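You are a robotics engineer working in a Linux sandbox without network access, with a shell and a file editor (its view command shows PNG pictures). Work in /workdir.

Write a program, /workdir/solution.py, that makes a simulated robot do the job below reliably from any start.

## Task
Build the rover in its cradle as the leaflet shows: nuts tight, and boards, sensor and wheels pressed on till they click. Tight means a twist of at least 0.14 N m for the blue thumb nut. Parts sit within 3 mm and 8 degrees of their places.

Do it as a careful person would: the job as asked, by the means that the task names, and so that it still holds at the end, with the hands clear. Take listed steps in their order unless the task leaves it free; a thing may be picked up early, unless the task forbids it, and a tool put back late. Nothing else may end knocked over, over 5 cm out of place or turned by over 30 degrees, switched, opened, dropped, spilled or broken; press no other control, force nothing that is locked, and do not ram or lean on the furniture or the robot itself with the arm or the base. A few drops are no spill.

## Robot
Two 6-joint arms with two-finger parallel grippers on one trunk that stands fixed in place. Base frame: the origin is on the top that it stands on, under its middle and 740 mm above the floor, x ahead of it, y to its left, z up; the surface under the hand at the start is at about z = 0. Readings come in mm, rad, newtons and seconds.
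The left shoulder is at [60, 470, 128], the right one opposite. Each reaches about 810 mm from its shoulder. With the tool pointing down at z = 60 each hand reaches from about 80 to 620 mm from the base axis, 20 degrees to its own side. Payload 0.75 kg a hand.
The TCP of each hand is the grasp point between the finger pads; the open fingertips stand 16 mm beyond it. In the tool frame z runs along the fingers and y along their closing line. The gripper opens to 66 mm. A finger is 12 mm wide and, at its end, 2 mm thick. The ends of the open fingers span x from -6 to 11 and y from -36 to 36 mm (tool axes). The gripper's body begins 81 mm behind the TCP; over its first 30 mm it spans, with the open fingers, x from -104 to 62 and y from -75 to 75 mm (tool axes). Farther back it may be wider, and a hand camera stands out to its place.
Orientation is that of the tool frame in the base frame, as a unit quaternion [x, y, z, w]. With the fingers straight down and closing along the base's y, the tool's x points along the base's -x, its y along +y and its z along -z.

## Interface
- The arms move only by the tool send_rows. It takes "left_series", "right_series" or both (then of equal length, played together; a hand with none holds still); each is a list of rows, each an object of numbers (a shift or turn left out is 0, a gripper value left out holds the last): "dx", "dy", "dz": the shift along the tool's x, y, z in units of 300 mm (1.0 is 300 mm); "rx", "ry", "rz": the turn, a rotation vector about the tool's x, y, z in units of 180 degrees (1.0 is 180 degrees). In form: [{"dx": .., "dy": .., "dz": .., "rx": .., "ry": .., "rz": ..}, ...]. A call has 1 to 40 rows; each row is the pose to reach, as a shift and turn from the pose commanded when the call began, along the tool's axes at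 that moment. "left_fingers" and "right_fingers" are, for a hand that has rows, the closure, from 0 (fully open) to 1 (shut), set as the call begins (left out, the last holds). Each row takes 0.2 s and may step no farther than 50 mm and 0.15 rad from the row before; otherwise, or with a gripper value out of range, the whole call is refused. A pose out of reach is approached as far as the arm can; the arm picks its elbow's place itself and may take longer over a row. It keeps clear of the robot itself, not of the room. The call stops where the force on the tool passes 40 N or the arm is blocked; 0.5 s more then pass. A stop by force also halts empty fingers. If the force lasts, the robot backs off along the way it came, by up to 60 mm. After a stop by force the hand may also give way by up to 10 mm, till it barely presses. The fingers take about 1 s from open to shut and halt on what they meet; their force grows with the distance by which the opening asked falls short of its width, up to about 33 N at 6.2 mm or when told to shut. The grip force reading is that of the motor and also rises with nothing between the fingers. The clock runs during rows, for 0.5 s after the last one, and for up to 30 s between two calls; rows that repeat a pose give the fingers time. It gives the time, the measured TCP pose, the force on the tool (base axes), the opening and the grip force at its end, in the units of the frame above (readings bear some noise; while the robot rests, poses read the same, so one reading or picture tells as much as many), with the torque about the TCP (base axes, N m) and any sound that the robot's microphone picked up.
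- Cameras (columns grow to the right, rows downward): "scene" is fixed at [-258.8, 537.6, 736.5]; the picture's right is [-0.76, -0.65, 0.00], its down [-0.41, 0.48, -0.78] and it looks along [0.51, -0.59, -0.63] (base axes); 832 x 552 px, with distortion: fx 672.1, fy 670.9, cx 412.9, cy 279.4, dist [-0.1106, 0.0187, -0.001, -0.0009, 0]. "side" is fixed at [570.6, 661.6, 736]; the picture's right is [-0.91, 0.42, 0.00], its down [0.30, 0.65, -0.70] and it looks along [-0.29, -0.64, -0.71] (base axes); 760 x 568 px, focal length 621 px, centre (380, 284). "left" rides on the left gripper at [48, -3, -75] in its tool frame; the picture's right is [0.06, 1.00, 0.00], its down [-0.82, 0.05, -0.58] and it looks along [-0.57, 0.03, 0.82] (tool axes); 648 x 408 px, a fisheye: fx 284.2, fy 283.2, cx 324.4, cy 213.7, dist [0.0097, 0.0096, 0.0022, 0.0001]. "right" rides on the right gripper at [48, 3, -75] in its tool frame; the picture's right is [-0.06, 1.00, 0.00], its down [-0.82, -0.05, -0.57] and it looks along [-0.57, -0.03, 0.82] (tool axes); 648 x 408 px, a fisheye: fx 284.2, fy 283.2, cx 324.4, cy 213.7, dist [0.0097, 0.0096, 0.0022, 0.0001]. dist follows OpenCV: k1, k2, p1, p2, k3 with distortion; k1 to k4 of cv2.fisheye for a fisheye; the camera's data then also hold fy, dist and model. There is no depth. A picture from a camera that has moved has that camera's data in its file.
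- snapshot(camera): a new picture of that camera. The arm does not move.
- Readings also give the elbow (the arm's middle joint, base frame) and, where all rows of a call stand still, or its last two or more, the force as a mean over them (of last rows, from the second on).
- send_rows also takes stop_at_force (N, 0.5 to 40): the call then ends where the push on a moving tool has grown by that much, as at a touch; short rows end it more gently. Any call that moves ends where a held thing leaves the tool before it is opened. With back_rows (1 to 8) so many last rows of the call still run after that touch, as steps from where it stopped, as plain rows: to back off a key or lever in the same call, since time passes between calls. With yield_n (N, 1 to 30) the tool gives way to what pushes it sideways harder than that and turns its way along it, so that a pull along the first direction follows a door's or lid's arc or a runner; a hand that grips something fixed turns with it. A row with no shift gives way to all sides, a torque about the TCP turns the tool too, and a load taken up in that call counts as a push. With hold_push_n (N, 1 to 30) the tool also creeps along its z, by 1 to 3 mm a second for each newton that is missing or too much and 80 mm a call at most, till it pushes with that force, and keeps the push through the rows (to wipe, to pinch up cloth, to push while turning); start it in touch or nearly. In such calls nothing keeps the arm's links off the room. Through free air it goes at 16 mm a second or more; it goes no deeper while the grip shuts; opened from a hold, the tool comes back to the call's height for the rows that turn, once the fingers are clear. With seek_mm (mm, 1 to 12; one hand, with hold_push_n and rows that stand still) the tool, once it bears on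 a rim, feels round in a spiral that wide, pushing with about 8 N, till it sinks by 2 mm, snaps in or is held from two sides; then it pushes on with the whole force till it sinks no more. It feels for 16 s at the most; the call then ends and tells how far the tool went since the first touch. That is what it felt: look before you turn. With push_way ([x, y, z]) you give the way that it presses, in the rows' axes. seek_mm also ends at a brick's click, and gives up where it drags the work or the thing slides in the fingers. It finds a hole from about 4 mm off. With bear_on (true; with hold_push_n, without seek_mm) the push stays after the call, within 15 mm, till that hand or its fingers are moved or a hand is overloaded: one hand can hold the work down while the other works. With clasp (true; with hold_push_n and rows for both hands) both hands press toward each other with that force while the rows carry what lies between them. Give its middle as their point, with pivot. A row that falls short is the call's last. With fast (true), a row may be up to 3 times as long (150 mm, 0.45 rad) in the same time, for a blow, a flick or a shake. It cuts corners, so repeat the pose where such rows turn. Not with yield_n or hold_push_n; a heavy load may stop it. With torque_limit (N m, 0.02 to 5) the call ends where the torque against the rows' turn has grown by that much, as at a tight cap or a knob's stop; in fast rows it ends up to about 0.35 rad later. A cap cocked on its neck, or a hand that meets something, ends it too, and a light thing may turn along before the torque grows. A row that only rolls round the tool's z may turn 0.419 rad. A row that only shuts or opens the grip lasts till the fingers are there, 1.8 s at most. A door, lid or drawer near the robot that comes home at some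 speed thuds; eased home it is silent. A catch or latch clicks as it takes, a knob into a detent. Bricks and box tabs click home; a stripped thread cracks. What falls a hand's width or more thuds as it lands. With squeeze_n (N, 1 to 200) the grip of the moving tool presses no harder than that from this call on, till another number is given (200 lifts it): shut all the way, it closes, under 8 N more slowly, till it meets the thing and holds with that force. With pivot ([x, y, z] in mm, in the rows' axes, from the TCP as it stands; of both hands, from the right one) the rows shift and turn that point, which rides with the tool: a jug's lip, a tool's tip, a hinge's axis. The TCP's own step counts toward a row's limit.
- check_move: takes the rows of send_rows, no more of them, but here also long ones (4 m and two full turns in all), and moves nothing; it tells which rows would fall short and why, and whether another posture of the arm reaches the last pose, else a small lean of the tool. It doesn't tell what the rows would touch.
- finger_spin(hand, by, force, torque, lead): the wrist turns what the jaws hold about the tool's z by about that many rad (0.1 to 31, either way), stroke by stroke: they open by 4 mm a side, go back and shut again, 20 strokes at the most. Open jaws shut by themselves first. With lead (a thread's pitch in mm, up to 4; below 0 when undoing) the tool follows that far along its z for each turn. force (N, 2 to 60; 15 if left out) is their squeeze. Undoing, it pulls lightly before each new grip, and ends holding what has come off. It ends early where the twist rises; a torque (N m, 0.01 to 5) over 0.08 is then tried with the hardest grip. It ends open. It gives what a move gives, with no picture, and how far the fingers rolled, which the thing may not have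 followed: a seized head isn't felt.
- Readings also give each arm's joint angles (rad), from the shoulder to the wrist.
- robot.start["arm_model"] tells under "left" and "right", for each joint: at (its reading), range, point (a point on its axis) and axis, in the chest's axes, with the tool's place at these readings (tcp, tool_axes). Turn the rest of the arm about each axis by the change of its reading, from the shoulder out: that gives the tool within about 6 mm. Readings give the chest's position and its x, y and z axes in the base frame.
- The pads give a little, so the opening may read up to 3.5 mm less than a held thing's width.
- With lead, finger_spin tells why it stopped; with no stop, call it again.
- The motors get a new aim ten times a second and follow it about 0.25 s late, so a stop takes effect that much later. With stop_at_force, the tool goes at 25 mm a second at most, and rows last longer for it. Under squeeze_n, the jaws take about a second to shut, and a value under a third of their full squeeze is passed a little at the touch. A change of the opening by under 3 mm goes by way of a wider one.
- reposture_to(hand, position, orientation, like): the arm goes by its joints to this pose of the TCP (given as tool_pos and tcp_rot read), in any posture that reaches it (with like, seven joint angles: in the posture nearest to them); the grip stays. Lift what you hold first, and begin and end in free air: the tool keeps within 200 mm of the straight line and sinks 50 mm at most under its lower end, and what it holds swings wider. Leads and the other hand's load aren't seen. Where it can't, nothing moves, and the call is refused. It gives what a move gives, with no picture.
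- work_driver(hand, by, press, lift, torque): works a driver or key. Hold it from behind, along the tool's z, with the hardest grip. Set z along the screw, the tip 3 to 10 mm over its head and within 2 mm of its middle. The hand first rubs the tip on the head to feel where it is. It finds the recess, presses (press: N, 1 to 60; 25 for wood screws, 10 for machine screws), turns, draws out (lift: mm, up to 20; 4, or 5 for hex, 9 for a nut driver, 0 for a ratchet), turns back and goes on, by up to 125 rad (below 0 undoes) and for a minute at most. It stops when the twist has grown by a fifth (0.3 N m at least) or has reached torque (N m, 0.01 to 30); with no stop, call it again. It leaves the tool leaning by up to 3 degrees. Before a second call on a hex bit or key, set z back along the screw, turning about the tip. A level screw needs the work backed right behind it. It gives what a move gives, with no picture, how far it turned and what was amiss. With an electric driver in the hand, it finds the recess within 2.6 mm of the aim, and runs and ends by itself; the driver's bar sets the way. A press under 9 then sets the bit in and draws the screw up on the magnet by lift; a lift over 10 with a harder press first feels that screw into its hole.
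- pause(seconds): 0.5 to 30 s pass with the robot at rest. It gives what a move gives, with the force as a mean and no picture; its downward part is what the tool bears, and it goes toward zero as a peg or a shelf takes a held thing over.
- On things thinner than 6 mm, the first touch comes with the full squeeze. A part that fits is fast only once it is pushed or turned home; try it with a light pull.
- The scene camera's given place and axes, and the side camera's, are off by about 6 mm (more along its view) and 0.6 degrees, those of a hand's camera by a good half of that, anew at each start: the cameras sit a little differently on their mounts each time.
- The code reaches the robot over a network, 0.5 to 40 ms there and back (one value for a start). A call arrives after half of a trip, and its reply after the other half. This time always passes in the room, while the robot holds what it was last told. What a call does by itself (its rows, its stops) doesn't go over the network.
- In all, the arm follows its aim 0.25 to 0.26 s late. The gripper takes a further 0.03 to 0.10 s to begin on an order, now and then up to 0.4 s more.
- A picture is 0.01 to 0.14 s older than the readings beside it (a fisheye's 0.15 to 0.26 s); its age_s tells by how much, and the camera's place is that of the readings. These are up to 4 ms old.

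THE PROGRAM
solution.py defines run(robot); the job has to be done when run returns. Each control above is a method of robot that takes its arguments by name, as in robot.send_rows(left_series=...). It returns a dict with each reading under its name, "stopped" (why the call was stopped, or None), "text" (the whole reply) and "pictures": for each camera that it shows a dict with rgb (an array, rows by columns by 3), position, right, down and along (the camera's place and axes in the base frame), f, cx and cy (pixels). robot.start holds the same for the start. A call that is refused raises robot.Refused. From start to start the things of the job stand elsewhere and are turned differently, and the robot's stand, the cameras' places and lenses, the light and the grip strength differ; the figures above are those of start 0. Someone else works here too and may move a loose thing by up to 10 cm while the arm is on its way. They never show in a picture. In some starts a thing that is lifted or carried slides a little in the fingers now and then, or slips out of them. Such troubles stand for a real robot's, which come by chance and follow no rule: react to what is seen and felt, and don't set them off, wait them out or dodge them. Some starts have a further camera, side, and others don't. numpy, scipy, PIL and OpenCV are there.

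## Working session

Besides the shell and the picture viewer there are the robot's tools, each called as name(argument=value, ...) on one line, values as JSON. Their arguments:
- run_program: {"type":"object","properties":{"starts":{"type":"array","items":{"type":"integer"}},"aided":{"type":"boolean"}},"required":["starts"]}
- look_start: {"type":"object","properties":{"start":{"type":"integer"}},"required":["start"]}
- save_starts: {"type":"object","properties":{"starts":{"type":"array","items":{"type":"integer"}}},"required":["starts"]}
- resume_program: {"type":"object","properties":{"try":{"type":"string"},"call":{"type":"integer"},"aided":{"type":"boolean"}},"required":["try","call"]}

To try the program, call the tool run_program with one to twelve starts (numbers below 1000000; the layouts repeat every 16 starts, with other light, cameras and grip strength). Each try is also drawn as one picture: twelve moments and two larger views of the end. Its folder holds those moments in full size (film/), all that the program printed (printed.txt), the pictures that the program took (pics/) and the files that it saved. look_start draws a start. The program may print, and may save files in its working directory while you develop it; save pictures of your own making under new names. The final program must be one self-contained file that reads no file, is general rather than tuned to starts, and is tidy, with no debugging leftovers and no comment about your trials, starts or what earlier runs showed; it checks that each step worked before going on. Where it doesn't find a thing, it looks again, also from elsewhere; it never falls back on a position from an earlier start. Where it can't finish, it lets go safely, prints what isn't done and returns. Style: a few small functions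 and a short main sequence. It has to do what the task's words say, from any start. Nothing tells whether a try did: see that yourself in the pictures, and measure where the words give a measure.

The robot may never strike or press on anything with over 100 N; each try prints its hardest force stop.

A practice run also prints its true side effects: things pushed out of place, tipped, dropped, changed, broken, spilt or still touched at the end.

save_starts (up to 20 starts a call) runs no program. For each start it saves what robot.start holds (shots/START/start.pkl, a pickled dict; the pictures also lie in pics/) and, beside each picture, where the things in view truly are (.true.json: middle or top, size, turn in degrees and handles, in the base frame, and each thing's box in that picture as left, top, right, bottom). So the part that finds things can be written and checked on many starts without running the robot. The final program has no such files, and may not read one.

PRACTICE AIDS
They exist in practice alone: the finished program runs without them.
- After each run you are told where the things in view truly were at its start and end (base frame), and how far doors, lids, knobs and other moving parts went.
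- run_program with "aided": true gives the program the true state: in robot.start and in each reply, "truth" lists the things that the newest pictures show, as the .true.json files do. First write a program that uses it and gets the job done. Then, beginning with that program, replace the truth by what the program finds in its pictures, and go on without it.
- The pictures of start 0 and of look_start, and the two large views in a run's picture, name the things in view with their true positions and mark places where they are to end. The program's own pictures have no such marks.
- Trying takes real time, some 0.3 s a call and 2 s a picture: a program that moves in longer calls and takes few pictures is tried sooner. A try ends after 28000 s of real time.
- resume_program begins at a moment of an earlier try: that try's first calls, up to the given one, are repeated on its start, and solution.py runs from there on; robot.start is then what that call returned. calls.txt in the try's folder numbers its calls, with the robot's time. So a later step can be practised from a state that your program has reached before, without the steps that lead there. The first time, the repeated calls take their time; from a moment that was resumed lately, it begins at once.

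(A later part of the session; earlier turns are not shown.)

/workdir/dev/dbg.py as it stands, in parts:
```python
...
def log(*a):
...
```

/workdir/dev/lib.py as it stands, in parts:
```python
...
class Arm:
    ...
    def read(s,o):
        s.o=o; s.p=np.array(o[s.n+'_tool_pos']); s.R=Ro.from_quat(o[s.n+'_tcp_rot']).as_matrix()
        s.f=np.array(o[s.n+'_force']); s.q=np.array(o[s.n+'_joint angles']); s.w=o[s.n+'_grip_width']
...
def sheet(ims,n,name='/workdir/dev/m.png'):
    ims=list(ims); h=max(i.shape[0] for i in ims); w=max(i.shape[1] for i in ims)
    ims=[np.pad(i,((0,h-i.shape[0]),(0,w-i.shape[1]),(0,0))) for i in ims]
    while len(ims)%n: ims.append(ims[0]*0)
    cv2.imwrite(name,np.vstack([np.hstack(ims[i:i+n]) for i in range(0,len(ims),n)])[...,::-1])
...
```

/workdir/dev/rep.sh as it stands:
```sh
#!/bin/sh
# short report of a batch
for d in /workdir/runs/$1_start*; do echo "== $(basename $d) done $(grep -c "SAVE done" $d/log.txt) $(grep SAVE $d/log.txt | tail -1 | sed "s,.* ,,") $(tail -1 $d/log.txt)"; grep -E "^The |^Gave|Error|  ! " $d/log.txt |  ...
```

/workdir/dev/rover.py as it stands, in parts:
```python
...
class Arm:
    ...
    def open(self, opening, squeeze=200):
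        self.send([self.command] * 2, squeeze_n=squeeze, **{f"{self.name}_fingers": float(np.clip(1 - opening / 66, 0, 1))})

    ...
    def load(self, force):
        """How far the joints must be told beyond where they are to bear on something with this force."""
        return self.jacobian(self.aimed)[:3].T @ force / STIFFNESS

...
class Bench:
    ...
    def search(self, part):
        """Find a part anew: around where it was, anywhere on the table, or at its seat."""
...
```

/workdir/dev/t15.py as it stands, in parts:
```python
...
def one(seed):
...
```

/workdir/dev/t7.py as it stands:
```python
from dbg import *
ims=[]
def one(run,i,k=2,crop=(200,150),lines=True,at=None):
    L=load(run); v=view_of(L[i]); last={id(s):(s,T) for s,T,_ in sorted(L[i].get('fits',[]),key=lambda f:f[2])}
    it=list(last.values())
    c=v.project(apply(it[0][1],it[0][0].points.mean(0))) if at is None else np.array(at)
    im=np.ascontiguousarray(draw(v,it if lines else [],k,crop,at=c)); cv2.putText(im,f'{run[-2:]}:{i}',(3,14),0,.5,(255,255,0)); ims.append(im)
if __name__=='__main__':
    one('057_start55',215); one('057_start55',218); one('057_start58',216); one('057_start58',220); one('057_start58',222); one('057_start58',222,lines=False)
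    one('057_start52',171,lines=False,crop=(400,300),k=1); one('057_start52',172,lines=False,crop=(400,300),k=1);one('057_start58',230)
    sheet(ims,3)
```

run_program(starts=[102,103,104,105,108,109,110,111,112,114,122,123], aided=true)

```text
start 102: the program ran to its end; ended at 1769 s after 1093 calls; force stops 0; side effects: none; picture: runs/072_start102/film.png
truly, at the start (base frame, mm): gear motor middle [233.0, 175.0, 11.0], turned 176.0 degrees; spacer sleeve middle [89.0, 80.0, 11.0], turned 86.0 degrees; gear motor middle [281.0, -225.0, 11.0], turned 8.0 degrees; spacer sleeve middle [366.0, 122.0, 11.0], turned 143.0 degrees; battery pack middle [72.0, 270.0, 9.0], turned -113.0 degrees; rover deck middle [320.0, 379.0, 17.0], turned 50.0 degrees; rover wheel middle [340.0, 235.0, 27.0], turned 0.0 degrees; blue thumb nut middle [187.0, -297.0, 7.0], turned -127.0 degrees; rover wheel middle [340.0, -155.0, 27.0], turned 0.0 degrees; blue thumb nut middle [298.0, 163.0, 7.0], turned 170.0 degrees; rover controller board middle [103.0, -139.0, 5.0], turned -162.0 degrees; motor shield middle [202.0, -152.0, 10.0], turned -57.0 degrees; distance sensor middle [391.0, -249.0, 14.0], turned 24.0 degrees; rover chassis middle [288.0, 40.0, 45.0], turned -90.0 degrees; rover leaflet middle [533.0, 53.0, 133.0], turned -87.0 degrees
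truly, at the end (base frame, mm): gear motor middle [327.0, 89.0, 45.0], turned 91.0 degrees; spacer sleeve middle [242.0, 41.0, 45.0], turned 16.0 degrees; gear motor middle [326.0, -10.0, 45.0], turned 89.0 degrees; spacer sleeve middle [357.0, 39.0, 45.0], turned 146.0 degrees; battery pack middle [300.0, 39.0, 43.0], turned -91.0 degrees; rover deck middle [299.0, 40.0, 63.0], turned -91.0 degrees; rover wheel middle [349.0, 107.0, 45.0], turned 2.0 degrees; blue thumb nut middle [242.0, 40.0, 68.0], turned -20.0 degrees; rover wheel middle [348.0, -29.0, 45.0], turned 1.0 degrees; blue thumb nut middle [358.0, 39.0, 68.0], turned 16.0 degrees; rover controller board middle [300.0, 40.0, 71.0], turned -91.0 degrees; motor shield middle [299.0, 40.0, 80.0], turned -91.0 degrees; distance sensor middle [216.0, 41.0, 48.0], turned -91.0 degrees; rover chassis middle [288.0, 40.0, 45.0], turned -91.0 degrees

start 103: the program ran to its end; ended at 1733 s after 1046 calls; force stops 0; side effects: none; picture: runs/072_start103/film.png
truly, at the start (base frame, mm): gear motor middle [156.0, 204.0, 11.0], turned 145.0 degrees; spacer sleeve middle [448.0, -151.0, 11.0], turned -23.0 degrees; gear motor middle [171.0, -225.0, 11.0], turned 25.0 degrees; spacer sleeve middle [267.0, 116.0, 11.0], turned -162.0 degrees; battery pack middle [184.0, -132.0, 9.0], turned 158.0 degrees; rover deck middle [330.0, 371.0, 13.0], turned -36.0 degrees; rover wheel middle [340.0, 185.0, 27.0], turned 0.0 degrees; blue thumb nut middle [165.0, 64.0, 7.0], turned -28.0 degrees; rover wheel middle [340.0, -205.0, 27.0], turned 0.0 degrees; blue thumb nut middle [273.0, -147.0, 7.0], turned -144.0 degrees; rover controller board middle [-11.0, -283.0, 5.0], turned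 25.0 degrees; motor shield middle [348.0, -345.0, 10.0], turned -42.0 degrees; distance sensor middle [436.0, 29.0, 14.0], turned 148.0 degrees; rover chassis middle [289.0, -10.0, 45.0], turned -90.0 degrees; rover leaflet middle [585.0, -54.0, 133.0], turned -93.0 degrees
truly, at the end (base frame, mm): gear motor middle [326.0, 40.0, 45.0], turned 91.0 degrees; spacer sleeve middle [241.0, -10.0, 45.0], turned 161.0 degrees; gear motor middle [327.0, -59.0, 45.0], turned 89.0 degrees; spacer sleeve middle [358.0, -9.0, 45.0], turned -147.0 degrees; battery pack middle [300.0, -10.0, 43.0], turned 90.0 degrees; rover deck middle [300.0, -10.0, 63.0], turned -90.0 degrees; rover wheel middle [348.0, 58.0, 45.0], turned 2.0 degrees; blue thumb nut middle [358.0, -10.0, 68.0], turned -35.0 degrees; rover wheel middle [348.0, -78.0, 45.0], turned 1.0 degrees; blue thumb nut middle [242.0, -10.0, 68.0], turned -20.0 degrees; rover controller board middle [301.0, -10.0, 71.0], turned -89.0 degrees; motor shield middle [300.0, -10.0, 80.0], turned -89.0 degrees; distance sensor middle [216.0, -10.0, 48.0], turned -90.0 degrees

start 104: the program ran to its end; ended at 1678 s after 1000 calls; force stops 0; side effects: none; picture: runs/072_start104/film.png
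truly, at the start (base frame, mm): gear motor middle [167.0, 69.0, 11.0], turned -154.0 degrees; spacer sleeve middle [296.0, 99.0, 11.0], turned -51.0 degrees; gear motor middle [198.0, -262.0, 11.0], turned 28.0 degrees; spacer sleeve middle [485.0, 156.0, 11.0], turned 125.0 degrees; battery pack middle [118.0, 150.0, 9.0], turned 87.0 degrees; rover deck middle [353.0, 237.0, 20.0], turned -174.0 degrees; rover wheel middle [390.0, 135.0, 27.0], turned 0.0 degrees; blue thumb nut middle [171.0, -71.0, 7.0], turned -143.0 degrees; rover wheel middle [390.0, -255.0, 27.0], turned 0.0 degrees; blue thumb nut middle [319.0, -268.0, 7.0], turned -96.0 degrees; rover controller board middle [284.0, -449.0, 5.0], turned 6.0 degrees; motor shield middle [415.0, -413.0, 10.0], turned -62.0 degrees; distance sensor middle [252.0, -346.0, 14.0], turned 1.0 degrees; rover chassis middle [339.0, -60.0, 45.0], turned -90.0 degrees; rover leaflet middle [619.0, -109.0, 133.0], turned -93.0 degrees
truly, at the end (base frame, mm): gear motor middle [376.0, -10.0, 45.0], turned 92.0 degrees; spacer sleeve middle [408.0, -59.0, 45.0], turned -77.0 degrees; gear motor middle [377.0, -109.0, 45.0], turned 89.0 degrees; spacer sleeve middle [292.0, -60.0, 45.0], turned 111.0 degrees; battery pack middle [350.0, -59.0, 43.0], turned -90.0 degrees; rover deck middle [350.0, -60.0, 63.0], turned -90.0 degrees; rover wheel middle [398.0, 9.0, 45.0], turned 3.0 degrees; blue thumb nut middle [408.0, -59.0, 68.0], turned -116.0 degrees; rover wheel middle [398.0, -128.0, 45.0], turned 1.0 degrees; blue thumb nut middle [292.0, -60.0, 68.0], turned -23.0 degrees; rover controller board middle [351.0, -60.0, 71.0], turned -90.0 degrees; motor shield middle [350.0, -60.0, 80.0], turned -90.0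 degrees; distance sensor middle [266.0, -60.0, 48.0], turned -91.0 degrees; rover chassis middle [338.0, -60.0, 45.0], turned -90.0 degrees

start 105: the program ran to its end; ended at 1777 s after 1069 calls; force stops 0; side effects: none; picture: runs/072_start105/film.png
truly, at the start (base frame, mm): gear motor middle [199.0, 142.0, 11.0], turned 146.0 degrees; spacer sleeve middle [501.0, -16.0, 11.0], turned 154.0 degrees; gear motor middle [258.0, -139.0, 11.0], turned 34.0 degrees; spacer sleeve middle [296.0, 317.0, 11.0], turned 36.0 degrees; battery pack middle [97.0, -24.0, 9.0], turned -7.0 degrees; rover deck middle [469.0, 296.0, 16.0], turned -19.0 degrees; rover wheel middle [390.0, 185.0, 27.0], turned 0.0 degrees; blue thumb nut middle [285.0, -222.0, 7.0], turned 109.0 degrees; rover wheel middle [390.0, -205.0, 27.0], turned 0.0 degrees; blue thumb nut middle [345.0, 126.0, 7.0], turned -65.0 degrees; rover controller board middle [304.0, -418.0, 5.0], turned 142.0 degrees; motor shield middle [351.0, -289.0, 10.0], turned -22.0 degrees; distance sensor middle [503.0, -210.0, 14.0], turned 129.0 degrees; rover chassis middle [339.0, -10.0, 45.0], turned -90.0 degrees; rover leaflet middle [641.0, -13.0, 133.0], turned -90.0 degrees
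truly, at the end (base frame, mm): gear motor middle [376.0, 40.0, 45.0], turned 92.0 degrees; spacer sleeve middle [292.0, -10.0, 45.0], turned 102.0 degrees; gear motor middle [377.0, -59.0, 45.0], turned 89.0 degrees; spacer sleeve middle [408.0, -10.0, 45.0], turned 19.0 degrees; battery pack middle [349.0, -10.0, 43.0], turned -90.0 degrees; rover deck middle [350.0, -10.0, 63.0], turned -90.0 degrees; rover wheel middle [398.0, 59.0, 45.0], turned 3.0 degrees; blue thumb nut middle [408.0, -10.0, 68.0], turned -143.0 degrees; rover wheel middle [398.0, -78.0, 45.0], turned 1.0 degrees; blue thumb nut middle [292.0, -10.0, 68.0], turned 55.0 degrees; rover controller board middle [351.0, -10.0, 71.0], turned -90.0 degrees; motor shield middle [350.0, -10.0, 80.0], turned -90.0 degrees; distance sensor middle [266.0, -10.0, 48.0], turned -90.0 degrees

start 108: the program ran to its end; ended at 1716 s after 999 calls; force stops 0; side effects: none; picture: runs/072_start108/film.png
truly, at the start (base frame, mm): gear motor middle [266.0, 121.0, 11.0], turned 138.0 degrees; spacer sleeve middle [173.0, 218.0, 11.0], turned -7.0 degrees; gear motor middle [153.0, -145.0, 11.0], turned -6.0 degrees; spacer sleeve middle [203.0, 203.0, 11.0], turned 80.0 degrees; battery pack middle [128.0, 33.0, 9.0], turned 10.0 degrees; rover deck middle [464.0, 383.0, 13.0], turned 158.0 degrees; rover wheel middle [390.0, 185.0, 27.0], turned 0.0 degrees; blue thumb nut middle [431.0, -100.0, 7.0], turned 158.0 degrees; rover wheel middle [390.0, -205.0, 27.0], turned 0.0 degrees; blue thumb nut middle [423.0, 124.0, 7.0], turned 117.0 degrees; rover controller board middle [365.0, -316.0, 5.0], turned 117.0 degrees; motor shield middle [504.0, -397.0, 10.0], turned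 -66.0 degrees; distance sensor middle [502.0, -62.0, 14.0], turned -83.0 degrees; rover chassis middle [339.0, -10.0, 45.0], turned -90.0 degrees; rover leaflet middle [656.0, 27.0, 133.0], turned -89.0 degrees
truly, at the end (base frame, mm): gear motor middle [377.0, 39.0, 45.0], turned 90.0 degrees; spacer sleeve middle [408.0, -10.0, 45.0], turned 27.0 degrees; gear motor middle [376.0, -59.0, 45.0], turned 88.0 degrees; spacer sleeve middle [291.0, -9.0, 45.0], turned 121.0 degrees; battery pack middle [350.0, -10.0, 43.0], turned 90.0 degrees; rover deck middle [349.0, -11.0, 63.0], turned -90.0 degrees; rover wheel middle [398.0, 58.0, 45.0], turned 2.0 degrees; blue thumb nut middle [408.0, -10.0, 68.0], turned 106.0 degrees; rover wheel middle [398.0, -78.0, 45.0], turned 1.0 degrees; blue thumb nut middle [292.0, -10.0, 68.0], turned 151.0 degrees; rover controller board middle [350.0, -11.0, 71.0], turned -90.0 degrees; motor shield middle [349.0, -11.0, 80.0], turned -91.0 degrees; distance sensor middle [266.0, -10.0, 48.0], turned -89.0 degrees

start 109: the program ran to its end; ended at 1670 s after 999 calls; force stops 0; side effects: none; picture: runs/072_start109/film.png
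truly, at the start (base frame, mm): gear motor middle [137.0, 112.0, 11.0], turned -153.0 degrees; spacer sleeve middle [154.0, 49.0, 11.0], turned -27.0 degrees; gear motor middle [186.0, -186.0, 11.0], turned -19.0 degrees; spacer sleeve middle [200.0, -65.0, 11.0], turned -80.0 degrees; battery pack middle [418.0, 107.0, 9.0], turned -116.0 degrees; rover deck middle [475.0, 341.0, 15.0], turned -13.0 degrees; rover wheel middle [390.0, 185.0, 27.0], turned 0.0 degrees; blue thumb nut middle [310.0, -212.0, 7.0], turned 39.0 degrees; rover wheel middle [390.0, -205.0, 27.0], turned 0.0 degrees; blue thumb nut middle [260.0, 98.0, 7.0], turned 89.0 degrees; rover controller board middle [269.0, -338.0, 5.0], turned -77.0 degrees; motor shield middle [63.0, -245.0, 10.0], turned -76.0 degrees; distance sensor middle [443.0, -282.0, 14.0], turned 159.0 degrees; rover chassis middle [339.0, -10.0, 45.0], turned -90.0 degrees; rover leaflet middle [627.0, -71.0, 133.0], turned -95.0 degrees
truly, at the end (base frame, mm): gear motor middle [376.0, 40.0, 45.0], turned 92.0 degrees; spacer sleeve middle [408.0, -9.0, 45.0], turned -14.0 degrees; gear motor middle [377.0, -59.0, 45.0], turned 90.0 degrees; spacer sleeve middle [292.0, -11.0, 45.0], turned -86.0 degrees; battery pack middle [350.0, -10.0, 43.0], turned 91.0 degrees; rover deck middle [350.0, -10.0, 63.0], turned -90.0 degrees; rover wheel middle [397.0, 59.0, 45.0], turned 4.0 degrees; blue thumb nut middle [408.0, -9.0, 68.0], turned 27.0 degrees; rover wheel middle [399.0, -77.0, 45.0], turned 3.0 degrees; blue thumb nut middle [292.0, -10.0, 68.0], turned 83.0 degrees; rover controller board middle [351.0, -10.0, 71.0], turned -90.0 degrees; motor shield middle [350.0, -10.0, 80.0], turned -90.0 degrees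; distance sensor middle [266.0, -11.0, 48.0], turned -89.0 degrees

start 110: the program ran to its end; ended at 1656 s after 973 calls; force stops 0; side effects: none; picture: runs/072_start110/film.png
truly, at the start (base frame, mm): gear motor middle [282.0, 181.0, 11.0], turned 169.0 degrees; spacer sleeve middle [474.0, 92.0, 11.0], turned -45.0 degrees; gear motor middle [265.0, -167.0, 11.0], turned -26.0 degrees; spacer sleeve middle [454.0, -148.0, 11.0], turned 49.0 degrees; battery pack middle [390.0, 132.0, 9.0], turned -101.0 degrees; rover deck middle [285.0, 306.0, 7.0], turned 18.0 degrees; rover wheel middle [390.0, 185.0, 27.0], turned 0.0 degrees; blue thumb nut middle [322.0, -257.0, 7.0], turned 114.0 degrees; rover wheel middle [390.0, -205.0, 27.0], turned 0.0 degrees; blue thumb nut middle [157.0, -28.0, 7.0], turned 164.0 degrees; rover controller board middle [296.0, -379.0, 5.0], turned 141.0 degrees; motor shield middle [149.0, -301.0, 10.0], turned -23.0 degrees; distance sensor middle [477.0, -95.0, 14.0], turned 46.0 degrees; rover chassis middle [339.0, -10.0, 45.0], turned -90.0 degrees; rover leaflet middle [647.0, -15.0, 133.0], turned -95.0 degrees
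truly, at the end (base frame, mm): gear motor middle [378.0, 39.0, 45.0], turned 179.0 degrees; gear motor middle [377.0, -60.0, 45.0], turned 8.0 degrees; spacer sleeve middle [292.0, -9.0, 45.0], turned -53.0 degrees; battery pack middle [350.0, -10.0, 43.0], turned 89.0 degrees; rover deck middle [349.0, -11.0, 63.0], turned -91.0 degrees; rover wheel middle [390.0, 185.0, 27.0], turned 0.0 degrees; blue thumb nut middle [292.0, -10.0, 68.0], turned -172.0 degrees; rover wheel middle [390.0, -205.0, 27.0], turned 0.0 degrees; blue thumb nut middle [408.0, -11.0, 68.0], turned 94.0 degrees; rover controller board middle [296.0, -379.0, 5.0], turned 141.0 degrees; motor shield middle [149.0, -301.0, 10.0], turned -23.0 degrees; distance sensor middle [474.0, -49.0, 9.0], turned 12.0 degrees; rover chassis middle [338.0, -10.0, 45.0], turned -91.0 degrees

start 111: the program ran to its end; ended at 1733 s after 1041 calls; force stops 0; side effects: none; picture: runs/072_start111/film.png
truly, at the start (base frame, mm): gear motor middle [106.0, 37.0, 11.0], turned -154.0 degrees; spacer sleeve middle [243.0, 72.0, 11.0], turned 37.0 degrees; gear motor middle [156.0, -156.0, 11.0], turned 9.0 degrees; spacer sleeve middle [342.0, 46.0, 11.0], turned -82.0 degrees; battery pack middle [453.0, -17.0, 9.0], turned 153.0 degrees; rover deck middle [246.0, 236.0, 14.0], turned 104.0 degrees; rover wheel middle [340.0, 135.0, 27.0], turned 0.0 degrees; blue thumb nut middle [155.0, -348.0, 7.0], turned 139.0 degrees; rover wheel middle [340.0, -255.0, 27.0], turned 0.0 degrees; blue thumb nut middle [499.0, -343.0, 7.0], turned 169.0 degrees; rover controller board middle [243.0, -277.0, 5.0], turned -139.0 degrees; motor shield middle [309.0, -461.0, 10.0], turned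 179.0 degrees; distance sensor middle [413.0, -297.0, 14.0], turned 121.0 degrees; rover chassis middle [289.0, -60.0, 45.0], turned -90.0 degrees; rover leaflet middle [615.0, 34.0, 133.0], turned -91.0 degrees
truly, at the end (base frame, mm): gear motor middle [327.0, -10.0, 45.0], turned 90.0 degrees; spacer sleeve middle [357.0, -60.0, 45.0], turned -10.0 degrees; gear motor middle [327.0, -109.0, 45.0], turned 90.0 degrees; spacer sleeve middle [242.0, -60.0, 45.0], turned -41.0 degrees; battery pack middle [299.0, -59.0, 43.0], turned 90.0 degrees; rover deck middle [300.0, -61.0, 63.0], turned -90.0 degrees; rover wheel middle [348.0, 8.0, 45.0], turned 2.0 degrees; blue thumb nut middle [242.0, -60.0, 68.0], turned -116.0 degrees; rover wheel middle [349.0, -128.0, 45.0], turned 2.0 degrees; blue thumb nut middle [358.0, -60.0, 68.0], turned -125.0 degrees; rover controller board middle [301.0, -61.0, 71.0], turned -90.0 degrees; motor shield middle [300.0, -61.0, 80.0], turned -90.0 degrees; distance sensor middle [216.0, -60.0, 48.0], turned -90.0 degrees; rover chassis middle [288.0, -60.0, 45.0], turned -90.0 degrees

start 112: the program ran to its end; ended at 1594 s after 941 calls; force stops 0; side effects: none; picture: runs/072_start112/film.png
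truly, at the start (base frame, mm): gear motor middle [257.0, 181.0, 11.0], turned 155.0 degrees; spacer sleeve middle [252.0, 122.0, 11.0], turned -116.0 degrees; gear motor middle [246.0, -209.0, 11.0], turned -27.0 degrees; spacer sleeve middle [195.0, 13.0, 11.0], turned 32.0 degrees; battery pack middle [138.0, 156.0, 9.0], turned 18.0 degrees; rover deck middle [489.0, 297.0, 12.0], turned -171.0 degrees; rover wheel middle [390.0, 135.0, 27.0], turned 0.0 degrees; blue thumb nut middle [430.0, -403.0, 7.0], turned -14.0 degrees; rover wheel middle [390.0, -255.0, 27.0], turned 0.0 degrees; blue thumb nut middle [512.0, -75.0, 7.0], turned -144.0 degrees; rover controller board middle [472.0, -174.0, 5.0], turned -146.0 degrees; motor shield middle [493.0, -333.0, 10.0], turned 145.0 degrees; distance sensor middle [418.0, 40.0, 14.0], turned -140.0 degrees; rover chassis middle [339.0, -60.0, 45.0], turned -90.0 degrees; rover leaflet middle [649.0, -95.0, 133.0], turned -90.0 degrees
truly, at the end (base frame, mm): gear motor middle [376.0, -10.0, 45.0], turned 92.0 degrees; spacer sleeve middle [407.0, -60.0, 45.0], turned -177.0 degrees; gear motor middle [378.0, -109.0, 45.0], turned 90.0 degrees; spacer sleeve middle [292.0, -60.0, 45.0], turned -164.0 degrees; battery pack middle [350.0, -60.0, 43.0], turned -89.0 degrees; rover deck middle [349.0, -60.0, 63.0], turned -90.0 degrees; rover wheel middle [397.0, 9.0, 45.0], turned 3.0 degrees; blue thumb nut middle [292.0, -60.0, 68.0], turned 10.0 degrees; rover wheel middle [400.0, -128.0, 45.0], turned 2.0 degrees; blue thumb nut middle [408.0, -59.0, 68.0], turned -134.0 degrees; rover controller board middle [350.0, -60.0, 71.0], turned -90.0 degrees; motor shield middle [349.0, -60.0, 80.0], turned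 -90.0 degrees; distance sensor middle [266.0, -61.0, 48.0], turned -89.0 degrees; rover chassis middle [338.0, -60.0, 45.0], turned -90.0 degrees

start 114: the program ran to its end; ended at 1652 s after 953 calls; force stops 0; side effects: none; picture: runs/072_start114/film.png
truly, at the start (base frame, mm): gear motor middle [227.0, 213.0, 11.0], turned 166.0 degrees; spacer sleeve middle [190.0, -80.0, 11.0], turned 69.0 degrees; gear motor middle [97.0, -38.0, 11.0], turned 24.0 degrees; spacer sleeve middle [57.0, 114.0, 11.0], turned 89.0 degrees; battery pack middle [232.0, 344.0, 9.0], turned 87.0 degrees; rover deck middle [427.0, 375.0, 15.0], turned -12.0 degrees; rover wheel middle [340.0, 235.0, 27.0], turned 0.0 degrees; blue thumb nut middle [124.0, -257.0, 7.0], turned 73.0 degrees; rover wheel middle [340.0, -155.0, 27.0], turned 0.0 degrees; blue thumb nut middle [416.0, -154.0, 7.0], turned 26.0 degrees; rover controller board middle [180.0, -169.0, 5.0], turned 160.0 degrees; motor shield middle [373.0, -301.0, 10.0], turned 95.0 degrees; distance sensor middle [400.0, -63.0, 14.0], turned -59.0 degrees; rover chassis middle [288.0, 40.0, 45.0], turned -90.0 degrees; rover leaflet middle [606.0, 46.0, 133.0], turned -89.0 degrees
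truly, at the end (base frame, mm): gear motor middle [326.0, 90.0, 45.0], turned 92.0 degrees; spacer sleeve middle [242.0, 41.0, 45.0], turned 15.0 degrees; gear motor middle [327.0, -9.0, 45.0], turned 89.0 degrees; spacer sleeve middle [357.0, 40.0, 45.0], turned 62.0 degrees; battery pack middle [300.0, 40.0, 43.0], turned 90.0 degrees; rover deck middle [300.0, 40.0, 63.0], turned -90.0 degrees; rover wheel middle [348.0, 109.0, 45.0], turned 3.0 degrees; blue thumb nut middle [357.0, 40.0, 68.0], turned 37.0 degrees; rover wheel middle [348.0, -28.0, 45.0], turned 1.0 degrees; blue thumb nut middle [241.0, 40.0, 68.0], turned 171.0 degrees; rover controller board middle [301.0, 40.0, 71.0], turned -90.0 degrees; motor shield middle [300.0, 40.0, 80.0], turned -90.0 degrees; distance sensor middle [215.0, 40.0, 48.0], turned -91.0 degrees; rover chassis middle [288.0, 40.0, 45.0], turned -90.0 degrees

start 122: the program ran to its end; ended at 1757 s after 1021 calls; force stops 0; side effects: none; picture: runs/072_start122/film.png
truly, at the start (base frame, mm): gear motor middle [154.0, 191.0, 11.0], turned -172.0 degrees; spacer sleeve middle [324.0, -43.0, 11.0], turned 175.0 degrees; gear motor middle [29.0, -201.0, 11.0], turned -10.0 degrees; spacer sleeve middle [39.0, 239.0, 11.0], turned 104.0 degrees; battery pack middle [-12.0, 108.0, 9.0], turned 17.0 degrees; rover deck middle [270.0, 341.0, 15.0], turned -27.0 degrees; rover wheel middle [240.0, 185.0, 27.0], turned 0.0 degrees; blue thumb nut middle [328.0, 141.0, 7.0], turned -57.0 degrees; rover wheel middle [240.0, -205.0, 27.0], turned 0.0 degrees; blue thumb nut middle [201.0, 136.0, 7.0], turned 162.0 degrees; rover controller board middle [16.0, -321.0, 5.0], turned -23.0 degrees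; motor shield middle [145.0, -289.0, 10.0], turned -81.0 degrees; distance sensor middle [312.0, -332.0, 14.0], turned -127.0 degrees; rover leaflet middle [478.0, 35.0, 133.0], turned -86.0 degrees; rover chassis middle [189.0, -10.0, 45.0], turned -90.0 degrees
truly, at the end (base frame, mm): gear motor middle [227.0, 40.0, 45.0], turned 91.0 degrees; spacer sleeve middle [142.0, -10.0, 45.0], turned 162.0 degrees; gear motor middle [227.0, -59.0, 45.0], turned 89.0 degrees; spacer sleeve middle [257.0, -10.0, 45.0], turned -77.0 degrees; battery pack middle [200.0, -10.0, 43.0], turned 91.0 degrees; rover deck middle [199.0, -10.0, 63.0], turned -90.0 degrees; rover wheel middle [248.0, 58.0, 45.0], turned 3.0 degrees; blue thumb nut middle [142.0, -10.0, 68.0], turned -112.0 degrees; rover wheel middle [248.0, -78.0, 45.0], turned 1.0 degrees; blue thumb nut middle [258.0, -10.0, 68.0], turned -64.0 degrees; rover controller board middle [200.0, -10.0, 71.0], turned -90.0 degrees; motor shield middle [199.0, -10.0, 80.0], turned -90.0 degrees; distance sensor middle [116.0, -10.0, 48.0], turned -90.0 degrees; rover leaflet middle [478.0, 35.0, 133.0], turned -86.0 degrees

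start 123: the program ran to its end; ended at 1672 s after 995 calls; force stops 0; side effects: none; picture: runs/072_start123/film.png
truly, at the start (base frame, mm): gear motor middle [77.0, 247.0, 11.0], turned 166.0 degrees; spacer sleeve middle [20.0, 170.0, 11.0], turned 71.0 degrees; gear motor middle [49.0, -83.0, 11.0], turned -6.0 degrees; spacer sleeve middle [348.0, 171.0, 11.0], turned 27.0 degrees; battery pack middle [31.0, 310.0, 9.0], turned 79.0 degrees; rover deck middle [222.0, 399.0, 15.0], turned 150.0 degrees; rover wheel middle [240.0, 235.0, 27.0], turned 0.0 degrees; blue thumb nut middle [259.0, 137.0, 7.0], turned 112.0 degrees; rover wheel middle [240.0, -155.0, 27.0], turned 0.0 degrees; blue thumb nut middle [269.0, -204.0, 7.0], turned 11.0 degrees; rover controller board middle [-53.0, -254.0, 5.0], turned 28.0 degrees; motor shield middle [283.0, -335.0, 10.0], turned 32.0 degrees; distance sensor middle [297.0, -78.0, 14.0], turned -129.0 degrees; rover leaflet middle [495.0, -11.0, 133.0], turned -91.0 degrees; rover chassis middle [188.0, 40.0, 45.0], turned -90.0 degrees
truly, at the end (base frame, mm): gear motor middle [226.0, 90.0, 45.0], turned 91.0 degrees; spacer sleeve middle [257.0, 40.0, 45.0], turned 116.0 degrees; gear motor middle [227.0, -9.0, 45.0], turned 89.0 degrees; spacer sleeve middle [141.0, 40.0, 45.0], turned 58.0 degrees; battery pack middle [200.0, 40.0, 43.0], turned -90.0 degrees; rover deck middle [199.0, 40.0, 63.0], turned -90.0 degrees; rover wheel middle [248.0, 108.0, 45.0], turned 3.0 degrees; blue thumb nut middle [141.0, 40.0, 68.0], turned 16.0 degrees; rover wheel middle [248.0, -28.0, 45.0], turned 172.0 degrees; blue thumb nut middle [257.0, 40.0, 68.0], turned 65.0 degrees; rover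 controller board middle [200.0, 40.0, 71.0], turned -89.0 degrees; motor shield middle [199.0, 40.0, 80.0], turned -89.0 degrees; distance sensor middle [115.0, 40.0, 48.0], turned -90.0 degrees; rover chassis middle [188.0, 40.0, 45.0], turned -90.0 degrees
```

```bash
cd /workdir; N=$(ls runs | tail -1 | cut -c1-3); echo $N; dev/rep.sh $N; wc -l dev/t15.out; grep -v '\[\]$' dev/t15.out | cut -c1-220
```

```text
072
== 072_start102 done 13 t=1761 real 2706 cpu 123
      1 The shield: it is not where it was.
      1 The rover is built.
== 072_start103 done 13 t=1725 real 2668 cpu 123
      1 The rover is built.
== 072_start104 done 13 t=1670 real 2639 cpu 118
      1 The rover is built.
== 072_start105 done 13 t=1768 real 2674 cpu 117
      1 The right motor: it is not where it was.
      1 The rover is built.
== 072_start108 done 13 t=1708 real 2601 cpu 114
      1 The battery: it is not where it was.
      1 The rover is built.
== 072_start109 done 13 t=1662 real 2563 cpu 112
      1 The rover is built.
== 072_start110 done 8 t=1480 real 2593 cpu 126
      1   ! 237 send_rows {'stopped': 'stopped in row 9 (left hand): the held thing left the tool; the commanded pose is now the measured one', 'heard': 'thud
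      1 The deck: the left arm was stopped.
      1 The sensor: it has moved in the fingers.
      1   ! 896 send_rows {'stopped': 'stopped in row 22 (right hand): the held thing left the tool; the commanded pose is now the measured one', 'heard': 'th
      1 The sensor: the right arm was stopped.
      8 The sensor: no arm can bring it to its place.
      1 Gave up: the sensor could not be mounted. Not done: sensor, controller, shield, right wheel, left wheel.
== 072_start111 done 13 t=1724 real 2637 cpu 119
      1 The sensor: it is not where it was.
      1   ! 943 send_rows {'stopped': 'stopped in row 11 (right hand): the held thing left the tool; the commanded pose is now the measured one'}
      1 The shield: the right arm was stopped.
      1 The rover is built.
== 072_start112 done 13 t=1586 real 2430 cpu 120
      1 The rover is built.
== 072_start114 done 13 t=1643 real 2499 cpu 108
      1 The rover is built.
== 072_start122 done 13 t=1749 real 2760 cpu 125
      1 The rover is built.
== 072_start123 done 13 t=1664 real 2681 cpu 117
      1 The rover is built.
108 dev/t15.out
62 [239 -60] 672 ['FAIL controller [-4.8 -333.7] -146 targets 85']
```

```bash
cd /workdir; grep -A48 -m1 " sensor " runs/072_start110/log.txt | grep -v truth | cut -c1-140 | head -36; grep " wheel " runs/072_start123/log.txt; cd dev; python3 - <<'E'
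from t7 import *
import re
for s in (123,122,102):
    L=load(f'072_start{s}'); print(s,[(t['centre'],t['yaw'],t['tilt']) for t in L[-1]['truth'] if 'wheel' in t['name']])
L=load('072_start110'); print([t for t in L[-1]['truth'] if 'sensor' in t['name']])
txt=open('/workdir/runs/072_start110/log.txt').read(); i=int(re.search(r'/(\d+) miss[^\n]*\nThe sensor',txt)[1])
one('072_start110',i-2,2,(300,200));one('072_start110',i,2,(300,200)); one('072_start110',len(L)-1,2,(300,200))
sheet(ims,3)
E
```

```text
879/179 sensor right 7.18 11.26 0 [475.1 -103.2 -2.2] [0.0 -0.0 0.0]
883/181 pick [-2.8 -1.2 2.6 0.1 0.2 -0.5] [0.4 -1.2 1.0 0.1 0.0 -0.3]
885/182 pick [-1.2 -0.2 0.5 -0.0 0.3 -0.4] [0.7 -1.7 1.2 0.1 0.1 -0.4]
887/182 closed [-1.9 0.5 0.9 -0.3 0.0 0.2] 44.40 20.10
888/182 SAVE t=1480
890/183 miss [-1.4 -0.8 23.9 0.7 0.9 0.9] 0.10 0.72 [-1.7 0.0 -0.1 -0.3 0.7 0.2]
892/184 miss [-1.5 -0.9 23.7 0.7 1.0 1.0] 0.12 0.71 [-1.7 -0.0 -0.1 -0.3 0.7 0.1]
The sensor: it has moved in the fingers.
893/184 SETBACK
  ! 896 send_rows {'stopped': 'stopped in row 22 (right hand): the held thing left the tool; the commanded pose is now the measured one', 'h
The sensor: the right arm was stopped.
896/184 SETBACK
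904/186 around 0.84 [475.7 -102.5 107.8] [471.9 -38.2 8.2] [471.9 -38.2 8.2 74.9 -59.8 77.9]
The sensor: no arm can bring it to its place.
906/186 SETBACK
913/188 around 0.85 [471.9 -38.2 8.2] [471.1 -39.8 6.8] [471.1 -39.8 6.8 76.2 -61.1 76.6]
The sensor: no arm can bring it to its place.
915/188 SETBACK
922/190 around 0.85 [471.1 -39.8 6.8] [471.3 -39.6 7.0] [471.3 -39.6 7.0 76.1 -61.0 76.8]
The sensor: no arm can bring it to its place.
924/190 SETBACK
931/192 around 0.87 [471.3 -39.6 7.0] [471.5 -39.5 7.0] [471.5 -39.5 7.0 76.3 -61.4 76.8]
The sensor: no arm can bring it to its place.
933/192 SETBACK
940/194 around 0.84 [471.5 -39.5 7.0] [470.9 -39.5 7.4] [470.9 -39.5 7.4 76.6 -61.0 76.5]
The sensor: no arm can bring it to its place.
942/194 SETBACK
949/196 around 0.87 [470.9 -39.5 7.4] [471.0 -39.5 7.6] [471.0 -39.5 7.6 77.3 -61.2 75.9]
The sensor: no arm can bring it to its place.
951/196 SETBACK
958/198 around 0.86 [471.0 -39.5 7.6] [471.5 -39.5 6.9] [471.5 -39.5 6.9 76.4 -61.2 76.7]
The sensor: no arm can bring it to its place.
960/198 SETBACK
967/200 around 0.84 [471.5 -39.5 6.9] [471.2 -39.7 6.8] [471.2 -39.7 6.8 76.1 -60.8 76.8]
The sensor: no arm can bring it to its place.
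969/200 SETBACK
946/195 right wheel right 6.46 9.88 0 [239.9 -143.4 25.5] [-0.0 -90.0 -0.0]
970/201 left wheel left 6.20 9.47 0 [237.5 225.5 25.1] [-0.0 -90.0 -0.0]
123 [([249.0, 112.0, 47.0], 6.0, 91), ([247.0, -29.0, 45.0], 172.0, 90)]
122 [([250.0, 62.0, 46.0], 12.0, 92), ([247.0, -79.0, 45.0], 0.0, 90)]
102 [([349.0, 108.0, 46.0], 17.0, 93), ([348.0, -29.0, 45.0], 4.0, 91)]
[{'name': 'distance sensor', 'centre': [474.0, -49.0, 9.0], 'size': [46.0, 18.0, 28.0], 'yaw': 12.0, 'tilt': 90, 'foot_top_z': [0.0, 18.0]}]
```

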